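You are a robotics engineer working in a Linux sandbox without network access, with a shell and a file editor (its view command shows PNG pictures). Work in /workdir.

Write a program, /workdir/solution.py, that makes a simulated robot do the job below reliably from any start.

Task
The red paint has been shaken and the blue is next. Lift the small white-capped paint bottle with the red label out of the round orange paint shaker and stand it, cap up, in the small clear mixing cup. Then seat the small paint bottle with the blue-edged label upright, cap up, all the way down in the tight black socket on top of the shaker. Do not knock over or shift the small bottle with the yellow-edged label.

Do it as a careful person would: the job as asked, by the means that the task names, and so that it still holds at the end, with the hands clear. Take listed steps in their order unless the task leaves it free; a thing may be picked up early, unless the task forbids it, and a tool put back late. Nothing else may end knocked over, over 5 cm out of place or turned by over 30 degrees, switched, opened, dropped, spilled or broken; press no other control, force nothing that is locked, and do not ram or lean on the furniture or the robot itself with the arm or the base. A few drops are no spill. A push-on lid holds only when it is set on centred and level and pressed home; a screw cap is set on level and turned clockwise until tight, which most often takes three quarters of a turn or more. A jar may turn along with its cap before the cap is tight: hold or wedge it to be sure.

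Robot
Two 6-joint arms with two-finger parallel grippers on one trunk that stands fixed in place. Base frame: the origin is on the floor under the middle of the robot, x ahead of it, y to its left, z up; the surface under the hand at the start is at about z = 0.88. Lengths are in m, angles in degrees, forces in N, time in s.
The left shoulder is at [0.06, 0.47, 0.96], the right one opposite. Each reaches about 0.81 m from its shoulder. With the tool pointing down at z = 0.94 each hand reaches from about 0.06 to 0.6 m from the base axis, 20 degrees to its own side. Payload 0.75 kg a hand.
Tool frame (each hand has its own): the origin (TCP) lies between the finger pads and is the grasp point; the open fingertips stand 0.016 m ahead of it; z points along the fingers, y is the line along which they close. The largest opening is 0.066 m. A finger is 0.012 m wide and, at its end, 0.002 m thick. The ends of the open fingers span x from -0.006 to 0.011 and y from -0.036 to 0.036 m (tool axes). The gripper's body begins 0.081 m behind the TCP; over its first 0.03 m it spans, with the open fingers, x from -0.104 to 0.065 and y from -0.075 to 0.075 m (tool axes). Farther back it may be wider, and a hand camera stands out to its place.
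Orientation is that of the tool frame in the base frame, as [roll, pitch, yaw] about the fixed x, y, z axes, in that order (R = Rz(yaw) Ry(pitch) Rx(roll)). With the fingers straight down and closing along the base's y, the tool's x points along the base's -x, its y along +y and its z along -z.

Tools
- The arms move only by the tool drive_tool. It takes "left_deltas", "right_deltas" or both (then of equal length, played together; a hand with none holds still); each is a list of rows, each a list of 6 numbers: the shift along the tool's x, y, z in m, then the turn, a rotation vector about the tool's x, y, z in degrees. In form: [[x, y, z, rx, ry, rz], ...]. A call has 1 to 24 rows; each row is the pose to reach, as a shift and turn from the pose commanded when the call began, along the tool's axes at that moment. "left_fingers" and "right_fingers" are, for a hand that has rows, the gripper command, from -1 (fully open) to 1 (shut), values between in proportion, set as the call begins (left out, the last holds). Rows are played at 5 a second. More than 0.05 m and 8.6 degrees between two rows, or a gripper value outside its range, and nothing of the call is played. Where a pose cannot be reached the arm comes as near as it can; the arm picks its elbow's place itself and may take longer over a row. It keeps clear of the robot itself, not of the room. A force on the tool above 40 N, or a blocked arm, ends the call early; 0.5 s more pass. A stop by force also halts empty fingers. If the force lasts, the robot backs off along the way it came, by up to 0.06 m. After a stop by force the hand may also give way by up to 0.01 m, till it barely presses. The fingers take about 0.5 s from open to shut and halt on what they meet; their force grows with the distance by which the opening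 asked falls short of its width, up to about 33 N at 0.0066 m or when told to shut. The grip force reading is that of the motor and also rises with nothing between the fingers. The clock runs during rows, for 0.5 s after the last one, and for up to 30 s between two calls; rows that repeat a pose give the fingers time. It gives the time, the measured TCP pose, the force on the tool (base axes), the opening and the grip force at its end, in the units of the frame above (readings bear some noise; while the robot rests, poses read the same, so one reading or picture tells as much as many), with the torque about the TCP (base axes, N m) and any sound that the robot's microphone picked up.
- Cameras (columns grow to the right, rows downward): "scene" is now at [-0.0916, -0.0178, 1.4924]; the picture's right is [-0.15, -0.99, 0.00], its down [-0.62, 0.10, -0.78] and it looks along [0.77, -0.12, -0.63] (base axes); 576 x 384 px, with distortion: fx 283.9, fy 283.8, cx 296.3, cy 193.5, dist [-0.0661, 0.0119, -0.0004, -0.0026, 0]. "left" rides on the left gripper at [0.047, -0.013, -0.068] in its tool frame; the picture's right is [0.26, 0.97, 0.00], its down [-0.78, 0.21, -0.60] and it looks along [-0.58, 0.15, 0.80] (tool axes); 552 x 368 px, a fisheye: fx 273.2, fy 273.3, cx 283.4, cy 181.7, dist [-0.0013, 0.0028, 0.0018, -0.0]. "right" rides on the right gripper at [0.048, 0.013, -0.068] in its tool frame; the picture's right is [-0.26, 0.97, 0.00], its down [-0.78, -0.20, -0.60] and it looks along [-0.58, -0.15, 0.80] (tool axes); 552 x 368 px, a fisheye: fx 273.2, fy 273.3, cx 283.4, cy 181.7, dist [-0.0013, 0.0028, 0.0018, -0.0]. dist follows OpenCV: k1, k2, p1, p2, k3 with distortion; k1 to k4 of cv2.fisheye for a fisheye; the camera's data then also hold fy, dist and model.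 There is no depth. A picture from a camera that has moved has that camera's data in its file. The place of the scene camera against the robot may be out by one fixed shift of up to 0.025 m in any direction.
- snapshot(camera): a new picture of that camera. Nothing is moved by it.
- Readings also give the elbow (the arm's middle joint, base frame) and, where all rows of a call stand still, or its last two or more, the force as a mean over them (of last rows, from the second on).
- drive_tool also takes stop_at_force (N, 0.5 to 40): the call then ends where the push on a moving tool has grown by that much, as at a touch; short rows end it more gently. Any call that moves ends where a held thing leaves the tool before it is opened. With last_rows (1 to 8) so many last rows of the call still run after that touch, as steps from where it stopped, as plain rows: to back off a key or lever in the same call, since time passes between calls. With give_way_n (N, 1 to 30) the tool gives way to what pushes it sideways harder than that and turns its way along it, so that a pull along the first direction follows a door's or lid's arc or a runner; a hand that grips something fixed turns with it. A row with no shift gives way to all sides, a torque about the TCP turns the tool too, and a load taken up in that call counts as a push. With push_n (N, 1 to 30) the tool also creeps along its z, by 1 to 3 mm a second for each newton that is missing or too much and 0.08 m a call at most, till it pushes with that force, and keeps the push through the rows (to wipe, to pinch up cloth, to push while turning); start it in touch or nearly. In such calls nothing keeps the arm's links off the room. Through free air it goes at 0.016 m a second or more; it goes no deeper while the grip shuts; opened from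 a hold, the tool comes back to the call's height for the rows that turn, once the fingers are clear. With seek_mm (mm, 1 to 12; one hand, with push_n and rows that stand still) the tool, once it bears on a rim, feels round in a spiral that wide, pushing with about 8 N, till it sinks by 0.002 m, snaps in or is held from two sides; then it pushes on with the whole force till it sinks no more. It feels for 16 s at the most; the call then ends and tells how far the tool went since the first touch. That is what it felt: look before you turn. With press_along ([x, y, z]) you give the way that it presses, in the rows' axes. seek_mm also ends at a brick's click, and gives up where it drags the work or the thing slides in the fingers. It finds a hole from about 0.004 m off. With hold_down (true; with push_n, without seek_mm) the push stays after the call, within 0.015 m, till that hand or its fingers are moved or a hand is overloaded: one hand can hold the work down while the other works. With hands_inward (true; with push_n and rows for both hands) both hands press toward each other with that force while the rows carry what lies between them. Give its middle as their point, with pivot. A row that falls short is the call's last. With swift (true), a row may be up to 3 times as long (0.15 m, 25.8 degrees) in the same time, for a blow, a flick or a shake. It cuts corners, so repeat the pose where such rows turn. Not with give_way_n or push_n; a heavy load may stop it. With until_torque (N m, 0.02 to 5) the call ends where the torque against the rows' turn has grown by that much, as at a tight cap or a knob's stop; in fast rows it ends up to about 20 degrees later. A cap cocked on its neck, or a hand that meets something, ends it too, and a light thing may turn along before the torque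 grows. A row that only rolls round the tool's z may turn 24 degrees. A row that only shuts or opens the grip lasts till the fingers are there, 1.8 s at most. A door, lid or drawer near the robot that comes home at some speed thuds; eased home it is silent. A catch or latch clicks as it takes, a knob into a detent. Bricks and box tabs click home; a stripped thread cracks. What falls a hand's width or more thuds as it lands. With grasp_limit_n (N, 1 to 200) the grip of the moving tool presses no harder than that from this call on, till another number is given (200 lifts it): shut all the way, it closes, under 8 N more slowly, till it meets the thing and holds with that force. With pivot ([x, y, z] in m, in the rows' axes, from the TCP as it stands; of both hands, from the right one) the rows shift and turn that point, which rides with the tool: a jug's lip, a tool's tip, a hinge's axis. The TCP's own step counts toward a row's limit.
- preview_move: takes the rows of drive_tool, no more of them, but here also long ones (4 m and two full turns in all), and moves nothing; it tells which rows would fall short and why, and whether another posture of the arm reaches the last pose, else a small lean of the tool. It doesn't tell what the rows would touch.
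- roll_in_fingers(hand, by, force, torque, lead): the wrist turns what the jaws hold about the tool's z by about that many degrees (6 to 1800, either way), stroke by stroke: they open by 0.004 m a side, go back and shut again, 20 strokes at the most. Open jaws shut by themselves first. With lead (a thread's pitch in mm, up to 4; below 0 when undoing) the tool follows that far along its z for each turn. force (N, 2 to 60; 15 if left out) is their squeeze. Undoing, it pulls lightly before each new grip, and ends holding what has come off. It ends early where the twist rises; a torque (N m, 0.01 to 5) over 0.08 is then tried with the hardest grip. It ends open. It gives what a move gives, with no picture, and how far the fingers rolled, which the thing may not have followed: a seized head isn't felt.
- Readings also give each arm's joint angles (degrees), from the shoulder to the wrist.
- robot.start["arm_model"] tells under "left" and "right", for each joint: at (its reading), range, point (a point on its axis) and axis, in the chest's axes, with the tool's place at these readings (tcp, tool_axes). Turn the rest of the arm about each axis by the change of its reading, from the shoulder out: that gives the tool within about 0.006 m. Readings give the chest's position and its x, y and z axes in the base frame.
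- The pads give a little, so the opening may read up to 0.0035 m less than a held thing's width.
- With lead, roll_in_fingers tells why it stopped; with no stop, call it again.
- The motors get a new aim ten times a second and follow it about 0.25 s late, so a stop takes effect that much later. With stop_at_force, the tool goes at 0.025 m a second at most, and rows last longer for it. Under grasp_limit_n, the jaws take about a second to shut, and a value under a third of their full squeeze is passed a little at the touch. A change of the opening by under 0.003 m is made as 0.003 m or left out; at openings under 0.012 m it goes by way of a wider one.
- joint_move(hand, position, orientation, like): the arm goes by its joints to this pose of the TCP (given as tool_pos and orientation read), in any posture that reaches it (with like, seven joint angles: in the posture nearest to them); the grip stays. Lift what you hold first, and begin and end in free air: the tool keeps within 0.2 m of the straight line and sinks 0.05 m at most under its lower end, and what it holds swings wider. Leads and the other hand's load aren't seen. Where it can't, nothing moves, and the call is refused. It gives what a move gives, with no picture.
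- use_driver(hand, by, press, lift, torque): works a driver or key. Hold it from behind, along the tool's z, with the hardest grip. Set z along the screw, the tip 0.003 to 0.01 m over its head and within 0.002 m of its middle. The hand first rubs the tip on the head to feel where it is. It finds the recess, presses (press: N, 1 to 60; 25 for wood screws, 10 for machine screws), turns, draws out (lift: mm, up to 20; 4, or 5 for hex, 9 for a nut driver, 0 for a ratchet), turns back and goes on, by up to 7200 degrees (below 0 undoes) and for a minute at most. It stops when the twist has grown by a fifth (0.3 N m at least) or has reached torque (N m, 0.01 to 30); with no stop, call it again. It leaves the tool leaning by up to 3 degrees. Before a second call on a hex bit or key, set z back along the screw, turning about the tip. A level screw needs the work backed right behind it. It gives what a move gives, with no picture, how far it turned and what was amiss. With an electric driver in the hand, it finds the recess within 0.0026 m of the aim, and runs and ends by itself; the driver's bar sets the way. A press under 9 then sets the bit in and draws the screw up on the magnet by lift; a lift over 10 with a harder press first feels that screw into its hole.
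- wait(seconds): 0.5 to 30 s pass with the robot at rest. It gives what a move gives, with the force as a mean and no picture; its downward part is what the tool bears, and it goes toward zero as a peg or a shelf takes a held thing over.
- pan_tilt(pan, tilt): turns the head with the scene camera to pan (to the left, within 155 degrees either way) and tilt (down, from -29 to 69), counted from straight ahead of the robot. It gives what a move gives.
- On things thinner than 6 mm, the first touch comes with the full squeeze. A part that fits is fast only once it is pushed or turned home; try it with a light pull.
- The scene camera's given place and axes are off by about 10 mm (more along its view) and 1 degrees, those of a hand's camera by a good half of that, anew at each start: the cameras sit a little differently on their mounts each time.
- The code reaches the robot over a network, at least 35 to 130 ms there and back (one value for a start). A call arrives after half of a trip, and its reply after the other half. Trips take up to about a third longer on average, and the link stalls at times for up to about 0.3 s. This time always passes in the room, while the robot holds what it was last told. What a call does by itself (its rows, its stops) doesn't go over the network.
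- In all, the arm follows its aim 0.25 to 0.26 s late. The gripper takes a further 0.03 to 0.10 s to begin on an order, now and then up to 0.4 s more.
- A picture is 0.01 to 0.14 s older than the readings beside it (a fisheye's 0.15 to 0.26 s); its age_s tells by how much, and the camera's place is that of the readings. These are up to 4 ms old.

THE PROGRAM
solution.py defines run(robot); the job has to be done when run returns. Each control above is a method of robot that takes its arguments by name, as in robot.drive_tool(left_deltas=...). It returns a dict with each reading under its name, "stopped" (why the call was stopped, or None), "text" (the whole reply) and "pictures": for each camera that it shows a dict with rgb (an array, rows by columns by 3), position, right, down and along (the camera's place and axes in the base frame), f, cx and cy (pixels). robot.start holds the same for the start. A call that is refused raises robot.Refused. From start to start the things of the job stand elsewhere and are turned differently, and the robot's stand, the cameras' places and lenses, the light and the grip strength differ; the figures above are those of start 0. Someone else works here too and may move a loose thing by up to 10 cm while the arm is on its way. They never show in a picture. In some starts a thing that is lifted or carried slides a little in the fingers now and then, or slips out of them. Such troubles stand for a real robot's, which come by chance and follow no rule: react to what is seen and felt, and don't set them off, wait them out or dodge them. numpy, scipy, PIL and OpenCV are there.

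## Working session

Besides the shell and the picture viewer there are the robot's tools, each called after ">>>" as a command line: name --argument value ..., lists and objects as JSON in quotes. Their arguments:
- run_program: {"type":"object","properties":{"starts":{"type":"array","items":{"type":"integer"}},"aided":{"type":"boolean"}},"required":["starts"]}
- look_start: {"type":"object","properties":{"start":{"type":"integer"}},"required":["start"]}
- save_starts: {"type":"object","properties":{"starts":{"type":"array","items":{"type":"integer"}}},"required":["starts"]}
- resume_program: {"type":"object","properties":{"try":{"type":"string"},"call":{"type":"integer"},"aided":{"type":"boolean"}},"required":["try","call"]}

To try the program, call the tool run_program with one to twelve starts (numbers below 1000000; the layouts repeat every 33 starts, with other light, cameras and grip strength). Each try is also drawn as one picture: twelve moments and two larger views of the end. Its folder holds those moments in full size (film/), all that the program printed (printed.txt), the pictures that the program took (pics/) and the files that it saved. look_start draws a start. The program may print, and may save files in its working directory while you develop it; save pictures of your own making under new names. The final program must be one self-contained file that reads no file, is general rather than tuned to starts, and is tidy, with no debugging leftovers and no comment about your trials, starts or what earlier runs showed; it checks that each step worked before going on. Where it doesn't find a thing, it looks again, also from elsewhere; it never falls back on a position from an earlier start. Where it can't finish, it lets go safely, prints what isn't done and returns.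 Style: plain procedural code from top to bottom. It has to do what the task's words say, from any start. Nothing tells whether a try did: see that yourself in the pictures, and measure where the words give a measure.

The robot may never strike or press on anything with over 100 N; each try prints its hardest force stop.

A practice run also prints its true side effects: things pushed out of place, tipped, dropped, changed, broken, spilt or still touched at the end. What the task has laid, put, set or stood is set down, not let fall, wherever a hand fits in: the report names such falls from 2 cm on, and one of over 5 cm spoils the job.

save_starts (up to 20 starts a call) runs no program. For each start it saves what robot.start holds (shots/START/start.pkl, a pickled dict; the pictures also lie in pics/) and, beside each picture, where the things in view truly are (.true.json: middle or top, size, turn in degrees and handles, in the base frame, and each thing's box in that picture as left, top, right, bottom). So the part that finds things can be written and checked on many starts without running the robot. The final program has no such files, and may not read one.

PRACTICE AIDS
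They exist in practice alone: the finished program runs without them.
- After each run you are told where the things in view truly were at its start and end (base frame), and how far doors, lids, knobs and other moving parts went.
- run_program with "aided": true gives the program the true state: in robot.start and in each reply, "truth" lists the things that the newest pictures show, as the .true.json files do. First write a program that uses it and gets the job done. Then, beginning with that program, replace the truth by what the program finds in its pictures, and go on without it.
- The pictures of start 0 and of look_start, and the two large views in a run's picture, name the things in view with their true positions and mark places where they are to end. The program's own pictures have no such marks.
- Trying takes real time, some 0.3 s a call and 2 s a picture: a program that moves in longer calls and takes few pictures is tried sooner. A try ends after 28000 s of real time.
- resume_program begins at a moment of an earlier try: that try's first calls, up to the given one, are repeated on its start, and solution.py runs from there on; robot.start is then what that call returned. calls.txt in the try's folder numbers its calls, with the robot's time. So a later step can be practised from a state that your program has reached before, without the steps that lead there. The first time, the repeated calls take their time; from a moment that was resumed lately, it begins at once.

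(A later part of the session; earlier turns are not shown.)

```bash
cd /workdir && cat src/b_vision.py
```

```text
# ---------------------------------------------------------------- geometry

def turn(vector):
    return cv2.Rodrigues(np.asarray(vector, float))[0]


def turn_vector(matrix):
    return Rotation.from_matrix(matrix).as_rotvec()


def unit(v):
    return v / (np.linalg.norm(v, axis=-1, keepdims=True) + 1e-12)


def nearest_rotation(matrix):
    u, _, v = np.linalg.svd(np.asarray(matrix, float))
    return u @ v


def frame_on(axis):
    """A rotation whose third column is the axis."""
    helper = np.eye(3)[0] if abs(axis[0]) < 0.9 else np.eye(3)[1]
    second = unit(np.cross(axis, helper))
    return np.column_stack([np.cross(second, axis), second, axis])


def angle_between(a, b):
    return np.arccos(np.clip(np.dot(unit(a), unit(b)), -1, 1))


def is_lying(axis):
    return axis[2] < 0.5


def flat_distance(a, b):
    return float(np.hypot(a[0] - b[0], a[1] - b[1]))


# ---------------------------------------------------------------- pictures

def make_view(picture):
    """A picture with its camera and the images that the searches need."""
    rgb = cv2.GaussianBlur(picture['rgb'].astype(np.float32) / 255, (0, 0), 0.7)
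    mix = np.array([[33, 33, 33], [90, -90, 0], [45, 45, -90]], np.float32)
    view = SimpleNamespace(
        p=np.array(picture['position'], float), lens=picture, rgb=rgb, opponent=rgb @ mix.T,
        R=nearest_rotation(np.column_stack([picture['right'], picture['down'], picture['along']])),
        masked=np.zeros(rgb.shape[:2], np.uint8))
    smooth = cv2.GaussianBlur(view.opponent, (0, 0), 0.8)
    view.slopes = [cv2.Sobel(smooth, cv2.CV_32F, *order) / 8 for order in ((1, 0), (0, 1))]
    view.colours = colour_classes(rgb)
    return view


def colour_classes(rgb):
    """How pale, orange, red, blue and yellow each pixel is, judged against the bench's wood."""
    total = rgb.sum(2) + 0.05
    warm, green = (rgb[..., 0] - rgb[..., 2]) / total, rgb[..., 1] / total
    wood = (warm > 0.11) & (warm < 0.3) & (green > 0.305) & (total > 0.8) & (rgb[..., 0] < 0.97)
    if wood.sum() > 2000:
        tint = np.median(rgb[wood], axis=0)
        rgb = rgb * (np.array([0.71, 0.58, 0.39], np.float32) / tint) * (tint.sum() / 1.68)
        total = rgb.sum(2) + 0.05
        warm, green = (rgb[..., 0] - rgb[..., 2]) / total, rgb[..., 1] / total

    def ramp(value, zero, one):
        return np.clip((value - zero) / (one - zero), 0, 1).astype(np.float32)

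    pale = ramp(warm, 0.15, 0.10) * ramp(warm, -0.12, -0.06) * ramp(total, 0.6, 0.9)
    return {'pale': pale, 'not pale': 1 - pale, 'dark': ramp(total / np.median(total), 0.62, 0.42),
            'orange': ramp(warm, 0.24, 0.32) * ramp(green, 0.31, 0.29) * ramp(green, 0.17, 0.21),
            'red': ramp(warm, 0.24, 0.34) * ramp(green, 0.23, 0.19),
            'blue': ramp(warm, -0.03, -0.13),
            'yellow': ramp(warm, 0.21, 0.29) * ramp(green, 0.32, 0.345),
            'not wood': 1 - ramp(abs(warm - 0.185), 0.09, 0.06) * ramp(green, 0.29, 0.31)}


def project(view, points):
    q = (points - view.p) @ view.R
    lens, k = view.lens, view.lens['dist']
    if lens['model'] == 'fisheye':
        r = np.hypot(q[..., 0], q[..., 1]) + 1e-12
        t = np.arctan2(r, q[..., 2])
        t2 = t * t
        scale = t * (1 + t2 * (k[0] + t2 * (k[1] + t2 * (k[2] + t2 * k[3])))) / r
        x, y = q[..., 0] * scale, q[..., 1] * scale
    else:
        depth = np.maximum(q[..., 2], 1e-3)
        a, b = q[..., 0] / depth, q[..., 1] / depth
        r2 = np.minimum(a * a + b * b, 3)
        scale = 1 + r2 * (k[0] + r2 * (k[1] + r2 * k[4]))
        x = a * scale + 2 * k[2] * a * b + k[3] * (r2 + 2 * a * a)
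        y = b * scale + k[2] * (r2 + 2 * b * b) + 2 * k[3] * a * b
    return np.stack([lens['f'] * x + lens['cx'], lens['fy'] * y + lens['cy']], -1)


def sample(image, pixels, how=cv2.INTER_LINEAR):
    """The image's values at an array of (column, row) places of any shape."""
    flat = pixels.reshape(-1, 2).astype(np.float32)
    grid = np.resize(flat, (len(flat) // 1024 + 1, 1024, 2))
    values = cv2.remap(image, grid, None, how, borderMode=cv2.BORDER_REPLICATE)
    return values.reshape((-1,) + image.shape[2:])[:len(flat)].reshape(pixels.shape[:-1] + image.shape[2:])


def in_sight(view, pixels):
    height, width = view.masked.shape
    inside = (pixels > 3).all(-1) & (pixels < [width - 4, height - 4]).all(-1)
    return inside & (sample(view.masked, pixels, cv2.INTER_NEAREST) == 0)


def image_normals(view, points, tangents):
    pixels = project(view, points)
    along = unit(project(view, points + 1e-4 * tangents) - pixels)
    return pixels, np.stack([-along[..., 1], along[..., 0]], -1)


def nearest_edges(view, pixels, normals, reach, inner=()):
    """Looks along each normal for an edge, best one with the named colour behind it.

    Gives where the edges are and how much each counts.
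    """
    steps = np.arange(-reach - 1, reach + 1.01, 0.5)
    line = pixels[:, None] + normals[:, None] * steps[:, None]
    along = normals[:, None, ::-1] * [1, -1]
    colours = sum(sample(view.opponent, line + k * along, cv2.INTER_CUBIC) for k in (-1.5, 0, 1.5)) / 3
    slope = np.linalg.norm(colours[:, 2:] - colours[:, :-2], axis=2)
    before, middle, after = slope[:, :-2], slope[:, 1:-1], slope[:, 2:]
    steps, fitting = steps[2:-2], np.ones(middle.shape)
    for name in set(inner) - {'any'}:
        rows = inner == name
        fitting[rows] = 0.15 + 0.85 * sample(view.colours[name], line[rows, 2:-2] - 2 * normals[rows, None])
    merit = np.minimum(middle, 6 + 0.1 * middle) * np.exp(-(steps / reach) ** 2) * fitting
    merit *= (middle >= before) & (middle > after)
    best = np.arange(len(pixels)), merit.argmax(1)
    bend = np.minimum(before[best] - 2 * middle[best] + after[best], -1e-6)
    found = merit[best] > 0.7
    shift = found * (steps[best[1]] + 0.25 * (before[best] - after[best]) / bend)
    return pixels + normals * shift[:, None], found * np.minimum(middle[best] / 5, 1) * np.minimum(2 * fitting[best], 1)


# ---------------------------------------------------------------- round things in a picture

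def covered(points, eye, solids):
    """Which points are hidden from the eye by solids, each given as (shape, foot, axis)."""
    path = points[:, None] + unit(eye - points)[:, None] * np.geomspace(0.002, 0.25, 48)[:, None]
    hidden = np.zeros(len(points), bool)
    for shape, foot, axis in solids:
        height = (path - foot) @ axis
        radius = np.linalg.norm(path - foot - height[..., None] * axis, axis=2)
        hidden |= (radius < np.interp(height, *shape.profile.T, left=0, right=0) - 0.0003).any(1)
    return hidden


def outline(view, shape, foot, axis, spacing):
    """The edges of a shape that the camera sees, so many pixels apart.

    Gives their points, tangents (whose image normals point outward) and inner colours.
    """
    frame = frame_on(axis)
    eye = (view.p - foot) @ frame
    away, bearing = np.hypot(eye[0], eye[1]), np.arctan2(eye[1], eye[0])
    step = spacing * np.linalg.norm(eye - [0, 0, 0.04]) / view.lens['f']
    rise = np.diff(shape.profile, axis=0)
    faces = np.vstack([(-1, 0), unit(rise[:, ::-1] * [-1, 1]), (1, 0)])      # normals as (up, out)
    pieces = []

    def spatial(up, out, a):
        return np.column_stack([out * np.cos(a), out * np.sin(a), up + 0 * a])

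    def add_circle(z, r, colour, outward, faces=None):
        a = np.linspace(0, 2 * np.pi, max(8, int(5 * r / step)), endpoint=False)
        if faces is not None:
            facing = faces[:, :1] * (eye[2] - z) + faces[:, 1:] * (away * np.cos(a) - r)
            a = a[facing[0] * facing[1] < 0]
        a = a + bearing
        pieces.append((spatial(z, r, a), spatial(0, 1, a + np.pi / 2), spatial(*outward, a), [colour] * len(a)))

    for i, (z, r) in enumerate(shape.profile):
        if shape.corners[i]:
            add_circle(z, r, shape.corners[i], faces[i] + faces[i + 1], faces[i:i + 2])
        if shape.sides[i]:
            grazing = (r + rise[i, 1] / rise[i, 0] * (eye[2] - z)) / (away + 1e-9)
            for a in bearing + np.array([-1, 1]) * np.arccos(grazing) if abs(grazing) < 1 else ():
                line = spatial(*rise[i], a)[0]
                count = int(np.linalg.norm(np.cross(line, unit(eye - spatial(z, r, a)[0]))) / step + 0.5)
                t, a = (np.arange(count) + 0.5) / max(count, 1), np.full(count, a)
                pieces.append((spatial(z, r, a) + t[:, None] * line, unit(spatial(*rise[i], a)),
                               spatial(*faces[i + 1], a), [shape.sides[i]] * count))
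    for z, r, colour in shape.rings:
        add_circle(z, r, colour, (-1, 0))
    points, tangents, outward, colours = (np.concatenate(part) for part in zip(*pieces))
    tangents *= np.where((np.cross(points - eye, tangents) * outward).sum(1) < 0, -1, 1)[:, None]
    points, tangents = points @ frame.T + foot, tangents @ frame.T
    facing = ~covered(points, view.p, [(shape, foot, axis)])
    return points[facing], tangents[facing], colours[facing]


def surface(view, shape, foot, axis, heights, bearings=(-0.8, -0.3, 0.3, 0.8)):
    """Points on the side of a shape that faces the camera."""
    toward = unit(np.cross(axis, np.cross(view.p - foot, axis)))
    across = np.cross(axis, toward)
    return np.array([foot + z * axis + np.interp(z, *shape.profile.T) * (np.cos(a) * toward + np.sin(a) * across)
                     for z in heights for a in bearings])


def match_scores(view, shape, foot, axis, shifts, solids):
    """How well the picture shows the shape at each shift from a pose; 1 is a perfect match."""
    scores = np.zeros(len(shifts))
    marks = surface(view, shape, foot, axis, shape.heights)
    marks = marks[~covered(marks, view.p, solids)]
    if not len(marks):
        return scores
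    pixels = project(view, marks + shifts[:, None])
    seen = in_sight(view, pixels)
    colour = (sample(view.colours[shape.colour], pixels) * seen).sum(1) / np.maximum(seen.sum(1), 8)
    likely = colour > 0.35
    if not likely.any():
        return scores
    points, tangents, _ = outline(view, shape, foot, axis, 3)
    keep = np.linspace(0, len(points) - 1, min(len(points), 70)).astype(int)
    least = 0.6 * len(keep)
    keep = keep[~covered(points[keep], view.p, solids)]
    if len(keep) < 10:
        return scores
    normals = image_normals(view, points[keep], tangents[keep])[1]
    pixels = project(view, points[keep] + shifts[likely, None])
    seen = in_sight(view, pixels)
    dx, dy = (sample(slope, pixels) for slope in view.slopes)
    across = np.linalg.norm(dx * normals[:, :1] + dy * normals[:, 1:], axis=2)
    along = np.linalg.norm(dy * normals[:, :1] - dx * normals[:, 1:], axis=2)
    edge = np.maximum(across - along, 0) / (across + along + 1.0)
    scores[likely] = 1.5 * colour[likely] * (edge * seen).sum(1) / np.maximum(seen.sum(1), least)
    return scores


def search(view, shape, centre, radius, axes=(UP,), solids=(), count=3):
    """The likeliest poses of a shape whose foot is level with centre and within radius of it.

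    Gives (score, foot, axis), best first.
    """
    distance = np.linalg.norm(view.p - centre)
    tile = min(2 * radius, 0.25 * distance)
    ticks = np.linspace(-tile / 2, tile / 2, int(tile * view.lens['f'] / distance / 1.7) + 2)
    shifts = np.stack(np.meshgrid(ticks, ticks, [0.0]), -1).reshape(-1, 3)
    tiles = int(np.ceil(2 * radius / tile - 1e-6))
    offsets = (np.arange(tiles) - (tiles - 1) / 2) * tile
    found, best, apart = [], [], 1.5 * shape.profile[:, 1].max()
    for middle in centre + np.stack(np.meshgrid(offsets, offsets, [0.0]), -1).reshape(-1, 3):
        if flat_distance(middle, centre) < radius + tile / 2:
            for axis in axes:
                scores = match_scores(view, shape, middle, axis, shifts, solids)
                scores *= np.linalg.norm(middle + shifts - centre, axis=1) < 1.1 * radius
                found += [(scores[i], middle + shifts[i], axis) for i in np.argsort(-scores)[:40] if scores[i] > 0.25]
    for score, foot, axis in sorted(found, key=lambda candidate: -candidate[0]):
        if len(best) < count and all(flat_distance(foot + 0.035 * axis, f + 0.035 * a) > apart for _, f, a in best):
            best.append((score, foot, axis))
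    return best


def fit(view, shape, foot, axis, solids=(), spread=(0.015, 0.08), reaches=(5, 4, 3, 2, 2)):
    """Refines a pose on the picture's edges; spread tells how far it may shift and tilt.

    Gives the foot, the axis, their covariance (shift, then tilt) and the share of the
    visible outline that lies on an edge; or None if too little of the shape is in sight.
    """
    frame, start, x = frame_on(axis), foot + 0.04 * axis, np.zeros(5)
    prior = np.diag(1 / np.repeat(spread, [3, 2]) ** 2)

    def pose(x):
        rotation = turn(frame[:, :2] @ x[3:]) @ frame
        return start + x[:3] - 0.04 * rotation[:, 2], rotation

    def misses(x):
        foot, rotation = pose(x)
        return ((project(view, local @ rotation.T + foot) - edges) * normals).sum(1)

    for reach in reaches:
        foot, rotation = pose(x)
        points, tangents, colours = outline(view, shape, foot, rotation[:, 2], 2.5)
        pixels, normals = image_normals(view, points, tangents)
        seen = in_sight(view, pixels) & ~covered(points, view.p, solids)
        if seen.sum() < max(16, 0.12 * len(seen)):
            return None
        local, normals = (points[seen] - foot) @ rotation, normals[seen]
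        edges, strength = nearest_edges(view, pixels[seen], normals, reach, colours[seen])
        for _ in range(3):
            miss = misses(x)
            jacobian = np.column_stack([(misses(x + 1e-5 * e) - miss) / 1e-5 for e in np.eye(5)])
            weight = strength / (1 + (3 * miss / reach) ** 2) ** 2
            information = jacobian.T @ (jacobian * weight[:, None])
            x = x - np.linalg.solve(information + prior, jacobian.T @ (weight * miss) + prior @ x)
    foot, rotation = pose(x)
    return SimpleNamespace(foot=foot, axis=rotation[:, 2], seen=seen.mean(),
                           covariance=np.linalg.inv(information + 0.01 * prior),
                           quality=np.mean((abs(misses(x)) < 0.8) & (strength > 0.3)))


def label_colour(view, foot, axis, solids=()):
    """'red', 'blue' or 'yellow' by the label's coloured edges, or None if they don't show."""
    bands = [surface(view, BOTTLE, foot, axis, heights, np.linspace(-0.9, 0.9, 9))
             for heights in ((0.001, 0.002, 0.003), (0.0285, 0.0297, 0.031))]
    shares = dict(red=0.0, blue=0.0, yellow=0.0)
    for points in bands:
        pixels = project(view, points)
        seen = (in_sight(view, pixels) & ~covered(points, view.p, solids)).reshape(3, -1)
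        for name in shares:
            shares[name] += (sample(view.colours[name], pixels).reshape(3, -1) * seen).max(0).mean()
    first, second = sorted(shares, key=shares.get, reverse=True)[:2]
    return first if shares[first] > 0.15 + 2 * shares[second] else None
```

```bash
cd /workdir && cat src/c_arm.py
```

```text
# ---------------------------------------------------------------- the arms

JOINTS = [0, 1, 3, 4, 5, 6]                             # the third reading is no joint
SAG = np.radians([0.0, 1.35, 0.42, 0.0, 0.13, 0.0])     # how far each joint rests beyond its aim
FRICTION = np.radians([0.15, 1.1, 0.37, 0.2, 0.25, 0.2])        # and how far it trails when it turns
UPPER_ARM, FOREARM, HAND = 0.3059, 0.3, 0.2
CROOK = np.radians(11.31)                               # the upper arm's lean at a reading of zero
OPEN = 0.066


def make_arm(start, hand, first):
    """An arm's model and state; its calibration takes the estimate's entries from first on."""
    model, chest = start['arm_model'][hand], np.array(start['chest position'])
    arm = SimpleNamespace(
        hand=hand, zero=np.radians(model['at'])[JOINTS], limits=np.radians(model['range'])[JOINTS].T,
        axes=unit(np.array(model['axis'], float)[JOINTS]), points=np.array(model['point'])[JOINTS] + chest,
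        tcp=np.array(model['tcp']) + chest, tool=nearest_rotation(np.transpose(model['tool_axes'])),
        offsets=slice(first, first + 6), camera_turn=slice(first + 6, first + 9),
        lag=SAG + [FRICTION, -FRICTION], mount=None, mount_quality=-1.0, held=None, looks=0)
    arm.shoulder = arm.points[1]
    take_readings(arm, start)
    arm.aim, arm.last_look = read_pose(start, hand), arm.q
    return arm


def forward(arm, q):
    """The tool's position and rotation at these joint angles, and the Jacobian."""
    rotation, shift, axes, points = np.eye(3), np.zeros(3), [], []
    for axis, point, angle in zip(arm.axes, arm.points, q - arm.zero):
        axes.append(rotation @ axis)
        points.append(rotation @ point + shift)
        rotation = rotation @ turn(axis * angle)
        shift = points[-1] - rotation @ point
    tcp, axes = rotation @ arm.tcp + shift, np.array(axes)
    return tcp, rotation @ arm.tool, np.vstack([np.cross(axes, tcp - np.array(points)).T, axes.T])


def inverse(arm, p, R, q):
    """The joint angles near q that come closest to a pose, and whether they reach it."""
    scale = np.array([1, 1, 1, 0.2, 0.2, 0.2])
    for _ in range(25):
        tcp, tool, jacobian = forward(arm, q)
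        miss, jacobian = np.r_[p - tcp, turn_vector(R @ tool.T)] * scale, jacobian * scale[:, None]
        if miss @ miss < 1e-10:
            break
        step = np.linalg.solve(jacobian.T @ jacobian + (1e-7 + 0.05 * miss @ miss) * np.eye(6), jacobian.T @ miss)
        q = np.clip(q + step * min(1, 0.4 / abs(step).max()), *arm.limits)
    return q, miss @ miss < 1e-7


def posture(arm, p, R):
    """The joint angles that reach a pose with the elbow up and the wrist well bent, or None."""
    wrist = p - HAND * R[:, 2] - arm.shoulder
    span = np.linalg.norm(wrist)
    if span > UPPER_ARM + FOREARM - 0.011 or np.hypot(wrist[0], wrist[1]) < 0.12:
        return None
    yaw, lean = np.arctan2(wrist[1], wrist[0]), np.arccos(wrist[2] / span)
    upper = lean - np.arccos((UPPER_ARM ** 2 + span ** 2 - FOREARM ** 2) / (2 * UPPER_ARM * span)) - CROOK
    fore = lean + np.arccos((FOREARM ** 2 + span ** 2 - UPPER_ARM ** 2) / (2 * FOREARM * span))
    local = (turn(yaw * UP) @ turn([0, fore, 0])).T @ R
    q = np.array([yaw, upper, fore - upper, np.arctan2(local[1, 2], local[0, 2]),
                  np.arccos(np.clip(local[2, 2], -1, 1)), np.arctan2(local[2, 1], -local[2, 0])])
    q[[0, 3, 5]] *= np.sign(arm.axes[0, 2])             # the left arm mirrors the right
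    within = (q > arm.limits[0] + 0.1).all() and (q < arm.limits[1] - 0.1).all()
    return q if within and q[4] > 0.2 and abs(q[3]) < 2.2 else None


def strain(arm, p, R):
    """Rises from 0 to 1 and beyond as the elbow gets so straight that friction reads as an overload."""
    return max(0.0, np.linalg.norm(p - HAND * R[:, 2] - arm.shoulder) - 0.56) / 0.015


def read_pose(reply, hand):
    rotation = Rotation.from_euler('xyz', reply[hand + '_orientation'], degrees=True)
    return np.array(reply[hand + '_tool_pos'], float), rotation.as_matrix()


def take_readings(arm, reply):
    rough = np.radians(reply[arm.hand + '_joint angles'])[JOINTS]
    arm.q = inverse(arm, *read_pose(reply, arm.hand), rough)[0]
    arm.gap = reply[arm.hand + '_finger_gap']


def true_joints(w, arm):
    return arm.q + w.x[arm.offsets]


def tool_pose(w, arm):
    """Where the tool truly is, by the readings and the calibration."""
    return forward(arm, true_joints(w, arm))[:2]


def tool_rotation(heading, pitch):
    """The tool pointing along a heading, pitched down, with its fingers closing level."""
    z = np.array([np.cos(heading) * np.cos(pitch), np.sin(heading) * np.cos(pitch), -np.sin(pitch)])
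    y = np.array([-np.sin(heading), np.cos(heading), 0.0])
    return np.column_stack([np.cross(y, z), y, z])


def heading_to(arm, point):
    return np.arctan2(point[1] - arm.shoulder[1], point[0] - arm.shoulder[0])


def between(a, b, step, turn_step=0.1):
    """Evenly spaced poses that lead from pose a to pose b."""
    shift, twist = b[0] - a[0], turn_vector(b[1] @ a[1].T)
    count = int(max(np.linalg.norm(shift) / step, np.linalg.norm(twist) / turn_step)) + 1
    return [(a[0] + shift * k / count, turn(twist * k / count) @ a[1]) for k in range(1, count + 1)]


def command_present_pose(w, arm, reply):
    """Makes the pose of a reply the commanded one, from which the next rows count."""
    arm.aim = read_pose(reply, arm.hand)
    try:
        take_readings(arm, w.robot.joint_move(
            hand=arm.hand, position=reply[arm.hand + '_tool_pos'],
            orientation=reply[arm.hand + '_orientation'], like=reply[arm.hand + '_joint angles']))
    except w.robot.Refused:
        pass


def send(w, arm, aims, **options):
    """Plays a list of commanded poses; gives why it was stopped, or None."""
    origin, axes = arm.aim
    rows = [np.r_[(p - origin) @ axes, np.degrees(turn_vector(axes.T @ R))].tolist() for p, R in aims]
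    reply = w.robot.drive_tool(**{arm.hand + '_deltas': rows}, **options)
    take_readings(arm, reply)
    arm.aim = aims[-1]
    if reply['stopped']:
        command_present_pose(w, arm, reply)
    return reply['stopped']


def follow(w, arm, poses, touching=False):
    """Leads the tool through true poses, aiming each joint ahead by what its friction takes.

    Gives why it was stopped, or None.
    """
    begin = q = arm.q
    middle, half = arm.lag.mean(0), (arm.lag[0] - arm.lag[1]) / 2
    aims, sense = [arm.aim], np.zeros(6)
    for p, R in poses:
        goal = inverse(arm, p, R, q + w.x[arm.offsets])[0] - w.x[arm.offsets]
        moving = abs(goal - q) > np.radians(0.06)
        sense = np.where(moving, np.sign(goal - q), sense)
        q = goal
        command = q - middle + half * sense
        aims += between(aims[-1], forward(arm, command)[:2], 0.048, 0.14)
    aims = aims[1:] + [aims[-1]]
    for first in range(0, len(aims), 24):
        stopped = send(w, arm, aims[first:first + 24])
        if stopped:
            return stopped
    if not touching:
        for j in np.flatnonzero((sense != 0) & (abs(q - begin) > np.radians(0.15))):
            side, stuck = int(sense[j] > 0), (arm.q[j] - begin[j]) / (q[j] - begin[j]) < 0.3
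            arm.lag[side, j] += (1.0 if stuck else 0.5) * np.clip(arm.q[j] - command[j] - arm.lag[side, j], -0.02, 0.02)
    return None


def move(w, arm, p, R, step=0.03, touching=False):
    return follow(w, arm, between(tool_pose(w, arm), (p, R), step), touching)


def relax(w, arm, **options):
    """Takes the strain off the joints, so that the tool stays where it is."""
    rest = forward(arm, arm.q - arm.lag.mean(0))[:2]
    return send(w, arm, between(arm.aim, rest, 0.048, 0.14) + [rest], **options)


def set_fingers(w, arm, gap):
    relax(w, arm, **{arm.hand + '_fingers': float(np.clip(1 - 2 * gap / OPEN, -1, 1))})


def settle(w, arm, p, R, point=np.zeros(3), within=0.0008, tries=6):
    """Moves until a point that rides with the tool is where this pose puts it; gives the miss."""
    for _ in range(tries):
        here, axes = tool_pose(w, arm)
        miss = (p + R @ point - here - axes @ point) * [1, 1, 0.5]
        if np.linalg.norm(miss) < within and np.linalg.norm(turn_vector(R @ axes.T)) < 0.02:
            break
        move(w, arm, p, R, 0.012)
    here, axes = tool_pose(w, arm)
    return p + R @ point - here - axes @ point
```

```bash
cd /workdir && cat src/d_estimate.py
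```

```text
# ---------------------------------------------------------------- the estimate
# One Kalman filter holds each arm's joint offsets and camera turn, and where the things stand.

MOVABLE = ('shaker', 'cup', 'red', 'blue', 'yellow')
CELLS = np.arange(-0.8, 1.0, 0.01)              # the grid of the bench's map, along x and y
OVERHANG = 0.03                                 # how far handles and switches stand out of an appliance


def make_world(robot):
    arms = {hand: make_arm(robot.start, hand, 9 * i) for i, hand in enumerate(('right', 'left'))}
    for hand, arm in arms.items():
        find_mount(arm, make_view(robot.start['pictures'][hand]))
    spread = np.radians([1.0, 1.2, 1.5, 2.5, 2.5, 2.5, 0.5, 0.5, 0.5] * 2)
    return SimpleNamespace(robot=robot, arms=arms, things={}, x=np.zeros(18), P=np.diag(spread ** 2),
                           bench=None, set_down=set(), dropped={}, misses=[])


def put(w, name, shape, foot, spread, axis=None):
    """Enters a thing that stands flat, or is loose with an axis of its own.

    Its place against the shaker's is known to within spread.
    """
    if name not in w.things:
        w.things[name] = SimpleNamespace(shape=shape, index=slice(len(w.x), len(w.x) + 2))
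        w.x, w.P = np.pad(w.x, (0, 2)), np.pad(w.P, (0, 2))
    thing, shaker = w.things[name], w.things['shaker']
    thing.z, thing.standing, thing.axis = foot[2], axis is None, UP if axis is None else axis
    w.x[thing.index] = foot[:2]
    w.P[thing.index, :] = w.P[shaker.index, :] * (thing is not shaker)
    w.P[:, thing.index] = w.P[:, shaker.index] * (thing is not shaker)
    w.P[thing.index, thing.index] += spread ** 2 * np.eye(2)


def place_of(w, name):
    return np.r_[w.x[w.things[name].index], w.things[name].z]


def solids_but(w, *names):
    """The things as (shape, foot, axis), without those named."""
    return [(thing.shape, place_of(w, name), thing.axis) for name, thing in w.things.items() if name not in names]


def camera_pose(arm, x):
    p, R = forward(arm, arm.q + x[arm.offsets])[:2]
    R = R @ turn(x[arm.camera_turn])
    return p + R @ arm.mount[0], R @ arm.mount[1]


def finger_edges(gap, camera_y):
    """Points along both fingers' visible edges, with tangents that have the finger on one side."""
    points, tangents = [], []
    for side in (-1, 1):
        for k, (a, b) in enumerate((FINGER_EDGES + [0, gap / 2, 0]) * [1, side, 1]):
            if k == 0 or gap / 2 - side * camera_y > 0.008:
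                count = 6 if k == 1 else 14
                points.append(np.linspace(a, b, count + 2)[1:-1])
                tangents.append(np.tile(unit(b - a) * side, (count, 1)))
    return np.vstack(points), np.vstack(tangents)


def find_mount(arm, view):
    """Finds where the camera truly sits on the hand from the open fingers, and keeps the clearest fit."""
    p, R = forward(arm, arm.q)[:2]
    nominal_p, nominal_R = view.p, view.R = (view.p - p) @ R, R.T @ view.R
    points, tangents = finger_edges(arm.gap, nominal_p[1])
    normals = image_normals(view, points, tangents)[1]
    light = np.log(cv2.GaussianBlur(view.opponent[..., 0], (0, 0), 1.5) + 10)
    ticks = np.arange(-21, 22, 1.5) / 1000
    shifts = np.stack(np.meshgrid(ticks, ticks, ticks), -1).reshape(-1, 3)
    pixels = project(view, points - shifts[:, None])
    contrast = sample(light, pixels + 4 * normals) - sample(light, pixels - 4 * normals)
    x = np.r_[shifts[np.clip(contrast, -0.5, 0.5).mean(1).argmax()], 0, 0, 0]
    prior = np.diag(1 / np.repeat([0.01, 0.01], 3) ** 2)

    def misses(x):
        view.p, view.R = nominal_p + x[:3], turn(x[3:]) @ nominal_R
        return ((project(view, points) - edges) * normals).sum(1)

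    view.p = nominal_p + x[:3]
    for reach in (7, 5, 3, 2):
        pixels, normals = image_normals(view, points, tangents)
        edges, strength = nearest_edges(view, pixels, normals, reach)
        for _ in range(3):
            jacobian = np.column_stack([(misses(x + 1e-5 * e) - misses(x)) / 1e-5 for e in np.eye(6)])
            miss = misses(x)
            weight = strength / (1 + (3 * miss / reach) ** 2)
            x = x - np.linalg.solve(jacobian.T @ (jacobian * weight[:, None]) + prior,
                                    jacobian.T @ (weight * miss) + prior @ x)
        miss = misses(x)
    quality = np.mean((abs(miss) < 0.8) & (strength > 0.5))
    if quality > arm.mount_quality:
        arm.mount, arm.mount_quality = (view.p, view.R), quality


def mask_fingers(w, arm, view):
    p, R = tool_pose(w, arm)
    tips = FINGER_EDGES.reshape(-1, 3)
    roots = np.array([(0.022, 0.034, -0.05), (0.022, 0, -0.05), (-0.026, 0.004, -0.05), (-0.026, 0.034, -0.05)])
    for side in (-1, 1):
        corners = (np.vstack([tips, roots]) + [0, arm.gap / 2, 0]) * [1, side, 1]
        hull = cv2.convexHull(project(view, corners @ R.T + p).astype(np.int32))
        cv2.fillConvexPoly(view.masked, hull, 1)
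    view.masked = cv2.dilate(view.masked, np.ones((7, 7), np.uint8))


def hand_view(w, arm):
    """A picture from the resting hand, with the camera where the estimate has it."""
    relax(w, arm)
    view = make_view(w.robot.snapshot(camera=arm.hand)['pictures'][arm.hand])
    if not arm.looks:
        find_mount(arm, view)
    travel = abs(arm.q - arm.last_look)
    w.P[arm.offsets, arm.offsets] += np.diag((np.radians(0.03) + 0.006 * travel + 0.003 * travel.max()) ** 2)
    arm.last_look = arm.q
    view.arm, view.found = arm, set()
    view.p, view.R = camera_pose(arm, w.x)
    mask_fingers(w, arm, view)
    return view


def absorb(w, view, name, seen):
    """Corrects the estimate by a fit of an upright thing; False if the two can't be squared."""
    arm, thing, tilts = view.arm, w.things[name], frame_on(seen.axis)[:, :2]
    middle = seen.foot + 0.04 * seen.axis
    sight, distance = unit(middle - view.p), np.linalg.norm(middle - view.p)
    noise = 0.5 * seen.covariance + np.diag([(0.0002 + 0.002 * distance) ** 2] * 3 + [0.008 ** 2] * 2)
    noise[:3, :3] += np.eye(3) * 0.003 ** 2 * (thing.shape is CAN) + np.outer(sight, sight) * (0.012 * distance) ** 2

    def surprise(x):
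        p, R = camera_pose(arm, x)
        back = view.R @ R.T
        expected = back @ (np.r_[x[thing.index], thing.z + 0.04] - p) + view.p
        return np.r_[middle - expected, np.cross(back @ UP, seen.axis) @ tilts]

    x = w.x.copy()
    for _ in range(3):
        now, H = surprise(x), np.zeros((5, len(x)))
        for i in np.r_[arm.offsets, arm.camera_turn, thing.index]:
            H[:, i] = (now - surprise(x + 1e-5 * np.eye(len(x))[i])) / 1e-5
        innovation, S = now + H @ (x - w.x), H @ w.P @ H.T + noise
        gain = w.P @ H.T @ np.linalg.inv(S)
        x = w.x + gain @ innovation
    chi = innovation @ np.linalg.solve(S, innovation)
    note('absorb', name, 'chi %.1f q %.2f seen %.2f d %.2f' % (chi, seen.quality, seen.seen, distance), (innovation * [1e3, 1e3, 1e3, 57, 57]).round(1))  # DEBUG
    if chi > 25:
        return False
    w.x, w.P = x, w.P - gain @ S @ gain.T
    view.p, view.R = camera_pose(arm, x)
    return True


def held_solids(w, arm):
    if arm.held is None:
        return []
    p, R = tool_pose(w, arm)
    return [(BOTTLE, p + R @ arm.held.foot, R @ arm.held.axis)]


def share_in_sight(view, shape, foot, axis, solids):
    points = outline(view, shape, foot, axis, 4)[0]
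    return np.mean(in_sight(view, project(view, points)) & ~covered(points, view.p, solids))


def blockers(w, arm, name):
    """What may hide a thing from a hand's camera; the cup is clear and only blurs what is in it."""
    inside = 'cup' in w.things and flat_distance(place_of(w, 'cup'), place_of(w, name)) < 0.02
    return solids_but(w, name, None if inside else 'cup') + held_solids(w, arm)


def sightings(w, view, name, radius, solids):
    """Good fits of a thing in a hand's picture: at its known pose, then at the likeliest ones round it."""
    thing, expected, arm = w.things[name], place_of(w, name), view.arm
    doubt = np.sqrt(w.P[thing.index, thing.index].trace())
    doubt += 0.3 * np.sqrt(w.P[arm.offsets, arm.offsets].trace()) * np.linalg.norm(expected - view.p)
    if doubt < 0.03 and not radius:
        for reaches in ((5, 4, 3, 2, 2), (14, 10, 7, 5, 3, 2))[:1 + (np.linalg.norm(expected - view.p) < 0.13)]:
            seen = fit(view, thing.shape, expected, thing.axis, solids, reaches=reaches)
            note('direct', name, seen and (round(seen.quality, 2), round(seen.seen, 2)))  # DEBUG
            if seen and seen.quality > 0.8:
                yield seen
    axes = [turn(a * UP) @ thing.axis for a in (-0.24, -0.12, 0, 0.12, 0.24)] if is_lying(thing.axis) else [thing.axis]
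    for score, foot, axis in search(view, thing.shape, expected, max(np.clip(doubt, 0.008, 0.06), radius), axes, solids):
        seen = fit(view, thing.shape, foot, axis, solids) if score > 0.3 else None
        note('cand', name, radius, 'score %.2f' % score, foot.round(3), seen and round(seen.quality, 2), seen and thing.shape is BOTTLE and label_colour(view, seen.foot, seen.axis, solids))  # DEBUG
        if seen and seen.quality > 0.6 and seen.seen > 0.25:
            yield seen


def accept(w, view, name, seen):
    """Takes a fit into the estimate: of a thing that is where it was, was moved, or is loose."""
    thing, was = w.things[name], place_of(w, name)
    if thing.standing and absorb(w, view, name, seen):
        return True
    if seen.quality < 0.7 or seen.seen < 0.3:
        return False
    if not thing.standing:
        middle, axis = seen.foot + 0.04 * seen.axis, seen.axis
        if abs(axis[2]) < 0.12 and abs(middle[2] - BED) < 0.004:
            middle, axis = view.p + (middle - view.p) * (BED - view.p[2]) / (middle[2] - view.p[2]), unit(axis * [1, 1, 0])
        put(w, name, thing.shape, middle - 0.04 * axis, 0.002, axis)
        return True
    before = w.x.copy(), w.P.copy()
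    put(w, name, thing.shape, np.r_[seen.foot[:2], thing.z], 0.03)
    if not absorb(w, view, name, seen):
        w.x, w.P = before
        return False
    say('MOVED', name, ((place_of(w, name) - was) * 1e3).round())  # DEBUG
    for other in w.things:
        if other != name and flat_distance(place_of(w, other), was) < 0.015 and w.things[other].z > thing.z:
            w.x[w.things[other].index] += (place_of(w, name) - was)[:2]
    return True


def locate(w, view, name, radius=0.0):
    """Finds a thing at its known place or within radius of it; a bottle takes its label's name."""
    shape, solids = w.things[name].shape, blockers(w, view.arm, name)
    taken = [place_of(w, other) + 0.035 * w.things[other].axis for other in view.found if w.things[other].shape is shape]
    for seen in sightings(w, view, name, radius, solids):
        if all(np.linalg.norm(seen.foot + 0.035 * seen.axis - middle) > 0.022 for middle in taken):
            colour = label_colour(view, seen.foot, seen.axis, solids) if shape is BOTTLE else name
            if (name.startswith('bottle') or colour == name or not (colour or radius)) and accept(w, view, name, seen):
                w.things[colour or name] = w.things.pop(name)
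                view.found.add(colour or name)
                return True
    return False


def look(w, arm, wanted=None):
    """Takes a picture and updates the things in it; the view tells their names.

    The wanted thing, and any that should be in plain sight and isn't, is looked for as far
    off as someone may have moved it; a mere guess that isn't there is dropped.
    """
    view = hand_view(w, arm)
    debug_save(w, view)  # DEBUG
    names = sorted(w.things, key=lambda n: (n != 'shaker', not w.things[n].standing, n.startswith('bottle')))
    for name in [name for name in names if not locate(w, view, name)]:
        thing = w.things[name]
        if name not in view.found and thing.standing and thing.z == BENCH:
            plain = share_in_sight(view, thing.shape, place_of(w, name), UP, blockers(w, arm, name)) > 0.6
            if name in MOVABLE and (plain or name == wanted):
                locate(w, view, name, 0.13)
            elif plain and name.startswith('bottle') and 'shaker' in view.found:
                del w.things[name]
    arm.looks += 'shaker' in view.found
    debug_view(w, view, sorted(view.found))  # DEBUG
    return view


def scene_view(w, pan=0.0, tilt=42.0):
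    """A picture from the head; once the shaker is known, it tells the camera's shift."""
    w.robot.pan_tilt(pan=pan, tilt=tilt)
    w.robot.wait(seconds=0.5)
    view = make_view(w.robot.snapshot(camera='scene')['pictures']['scene'])
    view.aim = pan, tilt
    if 'shaker' in w.things:
        for score, foot, _ in search(view, SHAKER, place_of(w, 'shaker'), 0.07, count=1):
            if score > 0.45:
                view.p = view.p + place_of(w, 'shaker') - foot
    return view


def grid(height):
    return np.stack(np.meshgrid(CELLS, CELLS, [height]), -1)[:, :, 0]


def map_bench(w, view):
    """Notes the bench's front edge, its bare places, and the room left by the big appliances."""
    places, shaker = grid(BENCH), place_of(w, 'shaker')
    pixels = project(view, places)
    bare = (sample(view.colours['not wood'], pixels) < 0.5) & in_sight(view, pixels)
    before = (CELLS < shaker[0] - 0.08) & (bare[abs(CELLS - shaker[1]) < 0.25].mean(0) < 0.25)
    front = CELLS[before].max() + 0.01
    bare[~bare] = covered(places[~bare], view.p, solids_but(w))
    taken = (~bare & (CELLS > front + 0.02)).astype(np.uint8)
    big = cv2.morphologyEx(taken, cv2.MORPH_OPEN, cv2.getStructuringElement(cv2.MORPH_ELLIPSE, (13, 13)))
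    big = cv2.dilate(big, np.ones((5, 5), np.uint8)) & taken
    room = 0.01 * cv2.distanceTransform(1 - big, cv2.DIST_L2, 5) - OVERHANG
    w.bench = SimpleNamespace(view=view, front=front, bare=(bare & (CELLS > front)).astype(np.float32), room=room)
    debug_map(w, sample(view.lens['rgb'], pixels))  # DEBUG


def on_map(layer, points):
    cells = np.clip(np.rint((points[..., :2] - CELLS[0]) / 0.01).astype(int), 0, len(CELLS) - 1)
    return layer[cells[..., 1], cells[..., 0]]
```

```bash
cd /workdir && cat src/e_plan.py
```

```text
# ---------------------------------------------------------------- planning

MARGIN = 0.026              # room kept round the hand and its bottle
LIFT = 0.038
CAP, BODY = 0.017, 0.0263   # widths of a bottle
# Balls (x, y, z, radius) round a finger, with y counted outward from its pad, and round the hand.
FINGER_BALLS = np.array([(0, 1.5, 13, 3), (5, 1.5, 13, 3), (-2, 4, 3, 5), (6, 4, 3, 5), (-4, 6, -8, 7), (7, 6, -8, 7),
                         (-7, 9, -21, 10), (7, 9, -21, 10), (0, 14, -42, 21), (0, 16, -65, 26)]) / 1000
HAND_BALLS = np.array([(0, 50, -100, 32), (0, -50, -100, 32), (0, 0, -110, 40), (45, 0, -85, 26), (-48, 0, -115, 32),
                       (-80, 0, -105, 28), (-82, 0, -122, 32), (0, 0, -150, 50), (0, 0, -200, 50)]) / 1000
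# Where a bottle is left: the floor, the rim's height over it, the heights at which the hand
# stops to look, how far the floor gives under a press, and the way the bottle points.
IN_CUP = SimpleNamespace(name='cup', floor=CUP_FLOOR, rim=0.046, stages=(0.05, 0.02), give=0.0, axis=UP)
IN_SOCKET = SimpleNamespace(name='shaker', floor=SEAT, rim=0.008, stages=(0.014,), give=0.003, axis=UP)


def on_bench(middle, axis=UP):
    """A place to stand or lay a bottle with its middle over a point."""
    return SimpleNamespace(name='bench', floor=BED if is_lying(axis) else BENCH, rim=0.0, stages=(0.01,),
                           give=0.0, axis=axis, point=middle - 0.039 * axis)


def site_foot(w, site):
    return np.r_[(site.point if site.name == 'bench' else place_of(w, site.name))[:2], site.floor]


def clearance(w, arm, p, R, gap=None, ignore=()):
    """How near the hand comes to the bench and the things; with no gap given, as it is now, bottle and all.

    The bench's height is known better than the things' places, so it gets less of a margin.
    """
    finger = FINGER_BALLS + [0, (gap or arm.gap) / 2, 0, 0]
    balls = [finger, finger * [1, -1, 1, 1], HAND_BALLS]
    if arm.held and not gap:
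        balls += [np.r_[arm.held.foot + z * arm.held.axis, 0.014][None] for z in (0.012, 0.026, 0.04)]
    balls = np.vstack(balls)
    centres, radii = balls[:, :3] @ R.T + p, balls[:, 3]
    above = (centres[:, 2] - radii).min() - BENCH
    least = min(4 * above, above + 0.012)
    for shape, foot, axis in solids_but(w, *ignore):
        levels = np.linspace(0, shape.profile[-1, 0], 25)
        height = (centres - foot) @ axis
        aside = np.linalg.norm(centres - foot - height[:, None] * axis, axis=1)
        apart = np.hypot(np.maximum(aside[:, None] - np.interp(levels, *shape.profile.T), 0), height[:, None] - levels)
        least = min(least, (apart.min(1) - radii).min())
    if w.bench:
        links = np.linspace(arm.shoulder, p - HAND * R[:, 2], 12)
        least = min(least, (on_map(w.bench.room, centres) - radii).min(), on_map(w.bench.room, links).min() - 0.055)
    return least


def joint_path(arm, stops):
    """The tool's poses on the way through some postures, each joint turning evenly."""
    poses = []
    for a, b in zip(stops, stops[1:]):
        count = int(np.linalg.norm((b - a) * [0.5, 0.5, 0.4, 0.25, 0.25, 0.2]) / 0.027) + 1
        poses += [forward(arm, q)[:2] for q in np.linspace(a, b, count + 1)[1:]]
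    return poses


def travel(w, arm, p, R):
    """Goes to a pose by the shortest way that keeps clear, if need be raised or drawn back."""
    start = tool_pose(w, arm)
    first, last = (clearance(w, arm, *pose) - 0.002 for pose in (start, (p, R)))
    ways = [(0.0, [])]
    for back in (0, 0.04, 0.08, 0.13, 0.2):
        for rise in (0, 0.02, 0.04, 0.07, 0.11, 0.17):
            shift = np.array([-back, 0, rise])
            a, b = (start[0] + shift, start[1]), (p + shift, R)
            for places in ([a], [b], [a, b]) if back or rise else ():
                corners = [start[0]] + [place for place, _ in places] + [p]
                length = np.linalg.norm(np.diff(corners, axis=0), axis=1).sum()
                ways.append((length + 0.05 * max(strain(arm, *pose) for pose in places) ** 2, places))
    best, least = None, 0.016
    for _, places in sorted(ways, key=lambda way: way[0]):
        stops = [true_joints(w, arm)] + [posture(arm, *pose) for pose in places + [(p, R)]]
        if all(q is not None for q in stops):
            poses, lack = joint_path(arm, stops), 0.0
            for place, rotation in poses:
                wanted = min(MARGIN, first + 0.3 * np.linalg.norm(place - start[0]), last + 0.3 * np.linalg.norm(place - p))
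                room = clearance(w, arm, place, rotation)
                lack = max(lack, wanted - room + (room < min(0.002, first, last)))
                if lack > least:
                    break
            if lack < least:
                best, least = poses, lack
            if lack == 0:
                break
    if best is None:
        raise Trouble('no free way for the %s arm' % arm.hand)
    note('travel', arm.hand, p.round(3), 'lack %.3f' % least, len(best))  # DEBUG
    go(w, arm, best[:-1] + [(p, R)])


def go(w, arm, poses, touching=False):
    """Follows poses and makes sure that nothing was hit and that a held bottle is still there."""
    poses = debug_poses(w, arm, poses, touching)  # DEBUG
    stopped = follow(w, arm, poses, touching)
    if arm.held is not None and arm.gap < 0.008:
        raise Trouble('the bottle slipped out of the fingers')
    if stopped:
        raise Trouble('the arm was stopped: %s' % stopped)


def go_straight(w, arm, p, R, step=0.02, touching=False):
    go(w, arm, between(tool_pose(w, arm), (p, R), step), touching)


def make_grip(pitch, height, depth, gap):
    """A grip at a height on a bottle, so far ahead of the TCP, and the gap to come with.

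    The pitch (degrees) is the tool's when the bottle is upright.
    """
    axis = UP @ tool_rotation(0, np.radians(pitch))
    return SimpleNamespace(foot=np.array([0.002, 0.0, depth]) - height * axis, axis=axis, gap=gap,
                           width=CAP if height > 0.055 else BODY, stands=10 < pitch < 90 and height > 0.055)


def grips(lying):
    """The ways to hold a bottle, as (cost, grip); some of those for a lying one only serve to shift it."""
    if not lying:
        return [(((pitch - 62) / 17) ** 2, make_grip(pitch, 0.0585 + 0.011 * np.sin(np.radians(pitch)), 0.0, 0.042))
                for pitch in np.arange(30, 71, 2.5)]
    ways = [(((pitch - 40) / 17) ** 2, make_grip(pitch, 0.065, 0.007, 0.03)) for pitch in range(15, 41, 5)]
    return ways + [(1 + (lean / 35) ** 2 + flip / 180, make_grip(lean + flip, height, 0.009, gap))
                   for lean in range(-45, 46, 15) for flip in (0, 180)
                   for height, gap in ((0.016, 0.037), (0.034, 0.037), (0.068, 0.028))]


def hand_pose(grip, foot, heading, axis=UP):
    """The tool's pose that puts a bottle held with this grip on a foot, along an axis."""
    R = tool_rotation(heading, np.arctan2(-grip.axis[2], -grip.axis[0]))
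    for a, b in ((R @ grip.axis, UP), (UP, axis)):
        R = turn(unit(np.cross(a, b)) * angle_between(a, b)) @ R
    return foot - R @ grip.foot, R


def best_heading(w, arm, grip, foot, axis, rise, ignore):
    """The cheapest heading to take or leave a bottle at a pose and lift it by rise: (cost, heading)."""
    best = np.inf, None
    if is_lying(axis):
        ahead, swings = np.arctan2(axis[1], axis[0]) + np.pi * (grip.axis[0] > 0), (6, 12, 18)
    else:
        ahead, swings = heading_to(arm, foot), (10, 20, 30, 45, 60)
    for swing in np.radians([0] + [sign * size for size in swings for sign in (-1, 1)]):
        p, R = hand_pose(grip, foot, ahead + swing, axis)
        places = [p, p + rise * UP, p - 0.035 * R[:, 2], p - 0.07 * R[:, 2]]
        cost = (swing / 0.7) ** 2 + max(strain(arm, place, R) for place in places) ** 2
        if cost < best[0] and all(posture(arm, place, R) is not None for place in places):
            room = min(clearance(w, arm, place, R, grip.gap, ignore) for place in places)
            cost += 6 * max(0, 1 - room / MARGIN) ** 2
            if room > 0.001 and cost < best[0]:
                best = cost, ahead + swing
    return best


def hover_height(grip, site):
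    """How high over a site's floor a bottle arrives: clear of the rim by as much as it could still slide."""
    return site.rim + np.clip(0.097 + grip.foot @ grip.axis, 0.013, 0.028)


def possible_picks(w, name, foot, axis, arms, standing_only=False):
    """The ways to take a bottle from a pose, as (cost, arm, grip, heading), the cheapest first."""
    picks = []
    for arm in arms:
        for cost, grip in grips(is_lying(axis)):
            if grip.stands or not standing_only:
                more, heading = best_heading(w, arm, grip, foot, axis, LIFT, (name,))
                missed = sum(hand == arm.hand and np.linalg.norm(other - grip.foot) < 0.012 for hand, other in w.misses)
                if heading is not None:
                    picks.append((cost + more + 2 * (arm.hand == 'left') + missed ** 2, arm, grip, heading))
    return sorted(picks, key=lambda pick: pick[0])


def best_transfer(w, name, picks, site):
    """The best of some picks for a bottle that is to go to a site, with the whole cost.

    Some reach is kept in hand, as the bottle may come to sit lower and steeper than planned.
    """
    best = np.inf, None, None, None
    for cost, arm, grip, heading in picks:
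        if cost < best[0] and (grip.stands or is_lying(site.axis)):
            swing = turn([0, -0.04 * (not is_lying(site.axis)), 0])
            steeper = SimpleNamespace(foot=swing @ grip.foot, axis=swing @ grip.axis, gap=grip.gap)
            cost += best_heading(w, arm, steeper, site_foot(w, site), site.axis, hover_height(grip, site) + 0.008,
                                 (name, site.name))[0]
            if cost < best[0]:
                best = cost, arm, grip, heading
    return best


def free_spots(w, near, name):
    """Bare places on the bench, clear of its edge and of all things but one, those nearest to a point first."""
    spots = grid(BENCH)[::3, ::3].reshape(-1, 3)
    spots = spots[(on_map(cv2.blur(w.bench.bare, (7, 7)), spots) > 0.85) & (on_map(w.bench.room, spots) > 0.08)]
    spots = spots[spots[:, 0] > w.bench.front + 0.05]
    for shape, foot, axis in solids_but(w, name):
        for point in (foot, foot + 0.07 * axis):
            spots = spots[np.linalg.norm((spots - point)[:, :2], axis=1) > shape.profile[:, 1].max() + 0.045]
    return sorted(spots, key=lambda spot: flat_distance(spot, near))[:40]


def viewpoint(w, arm, point, distance, swing=0.0, pitch=70):
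    """A free pose from which the hand's camera has a point in the open part of its picture, or None."""
    for more in (0, 0.03, 0.06, 0.10, 0.15):
        for steepness in range(pitch, 34, -7):
            R = tool_rotation(heading_to(arm, point) + swing, np.radians(steepness))
            p = point + R @ [0.3 * (distance + more) - 0.027, 0, -distance - more]
            if posture(arm, p, R) is not None and strain(arm, p, R) < 0.7 and clearance(w, arm, p, R, OPEN) > 0.035:
                return p, R
    return None


def park(w, arm):
    """Draws an empty hand back to its own side, pointing down."""
    side = np.sign(arm.shoulder[1])
    p, R = tool_pose(w, arm)[0], tool_rotation(0, np.pi / 2)
    if side * p[1] < 0.36:
        travel(w, arm, np.array([0.21, side * max(side * p[1], 0.12), 1.14]), R)
    if not 0.36 <= side * p[1] < 0.5 or p[2] < 1.1 or p[0] > 0.25:
        travel(w, arm, np.array([0.21, side * 0.41, 1.14]), R)
```

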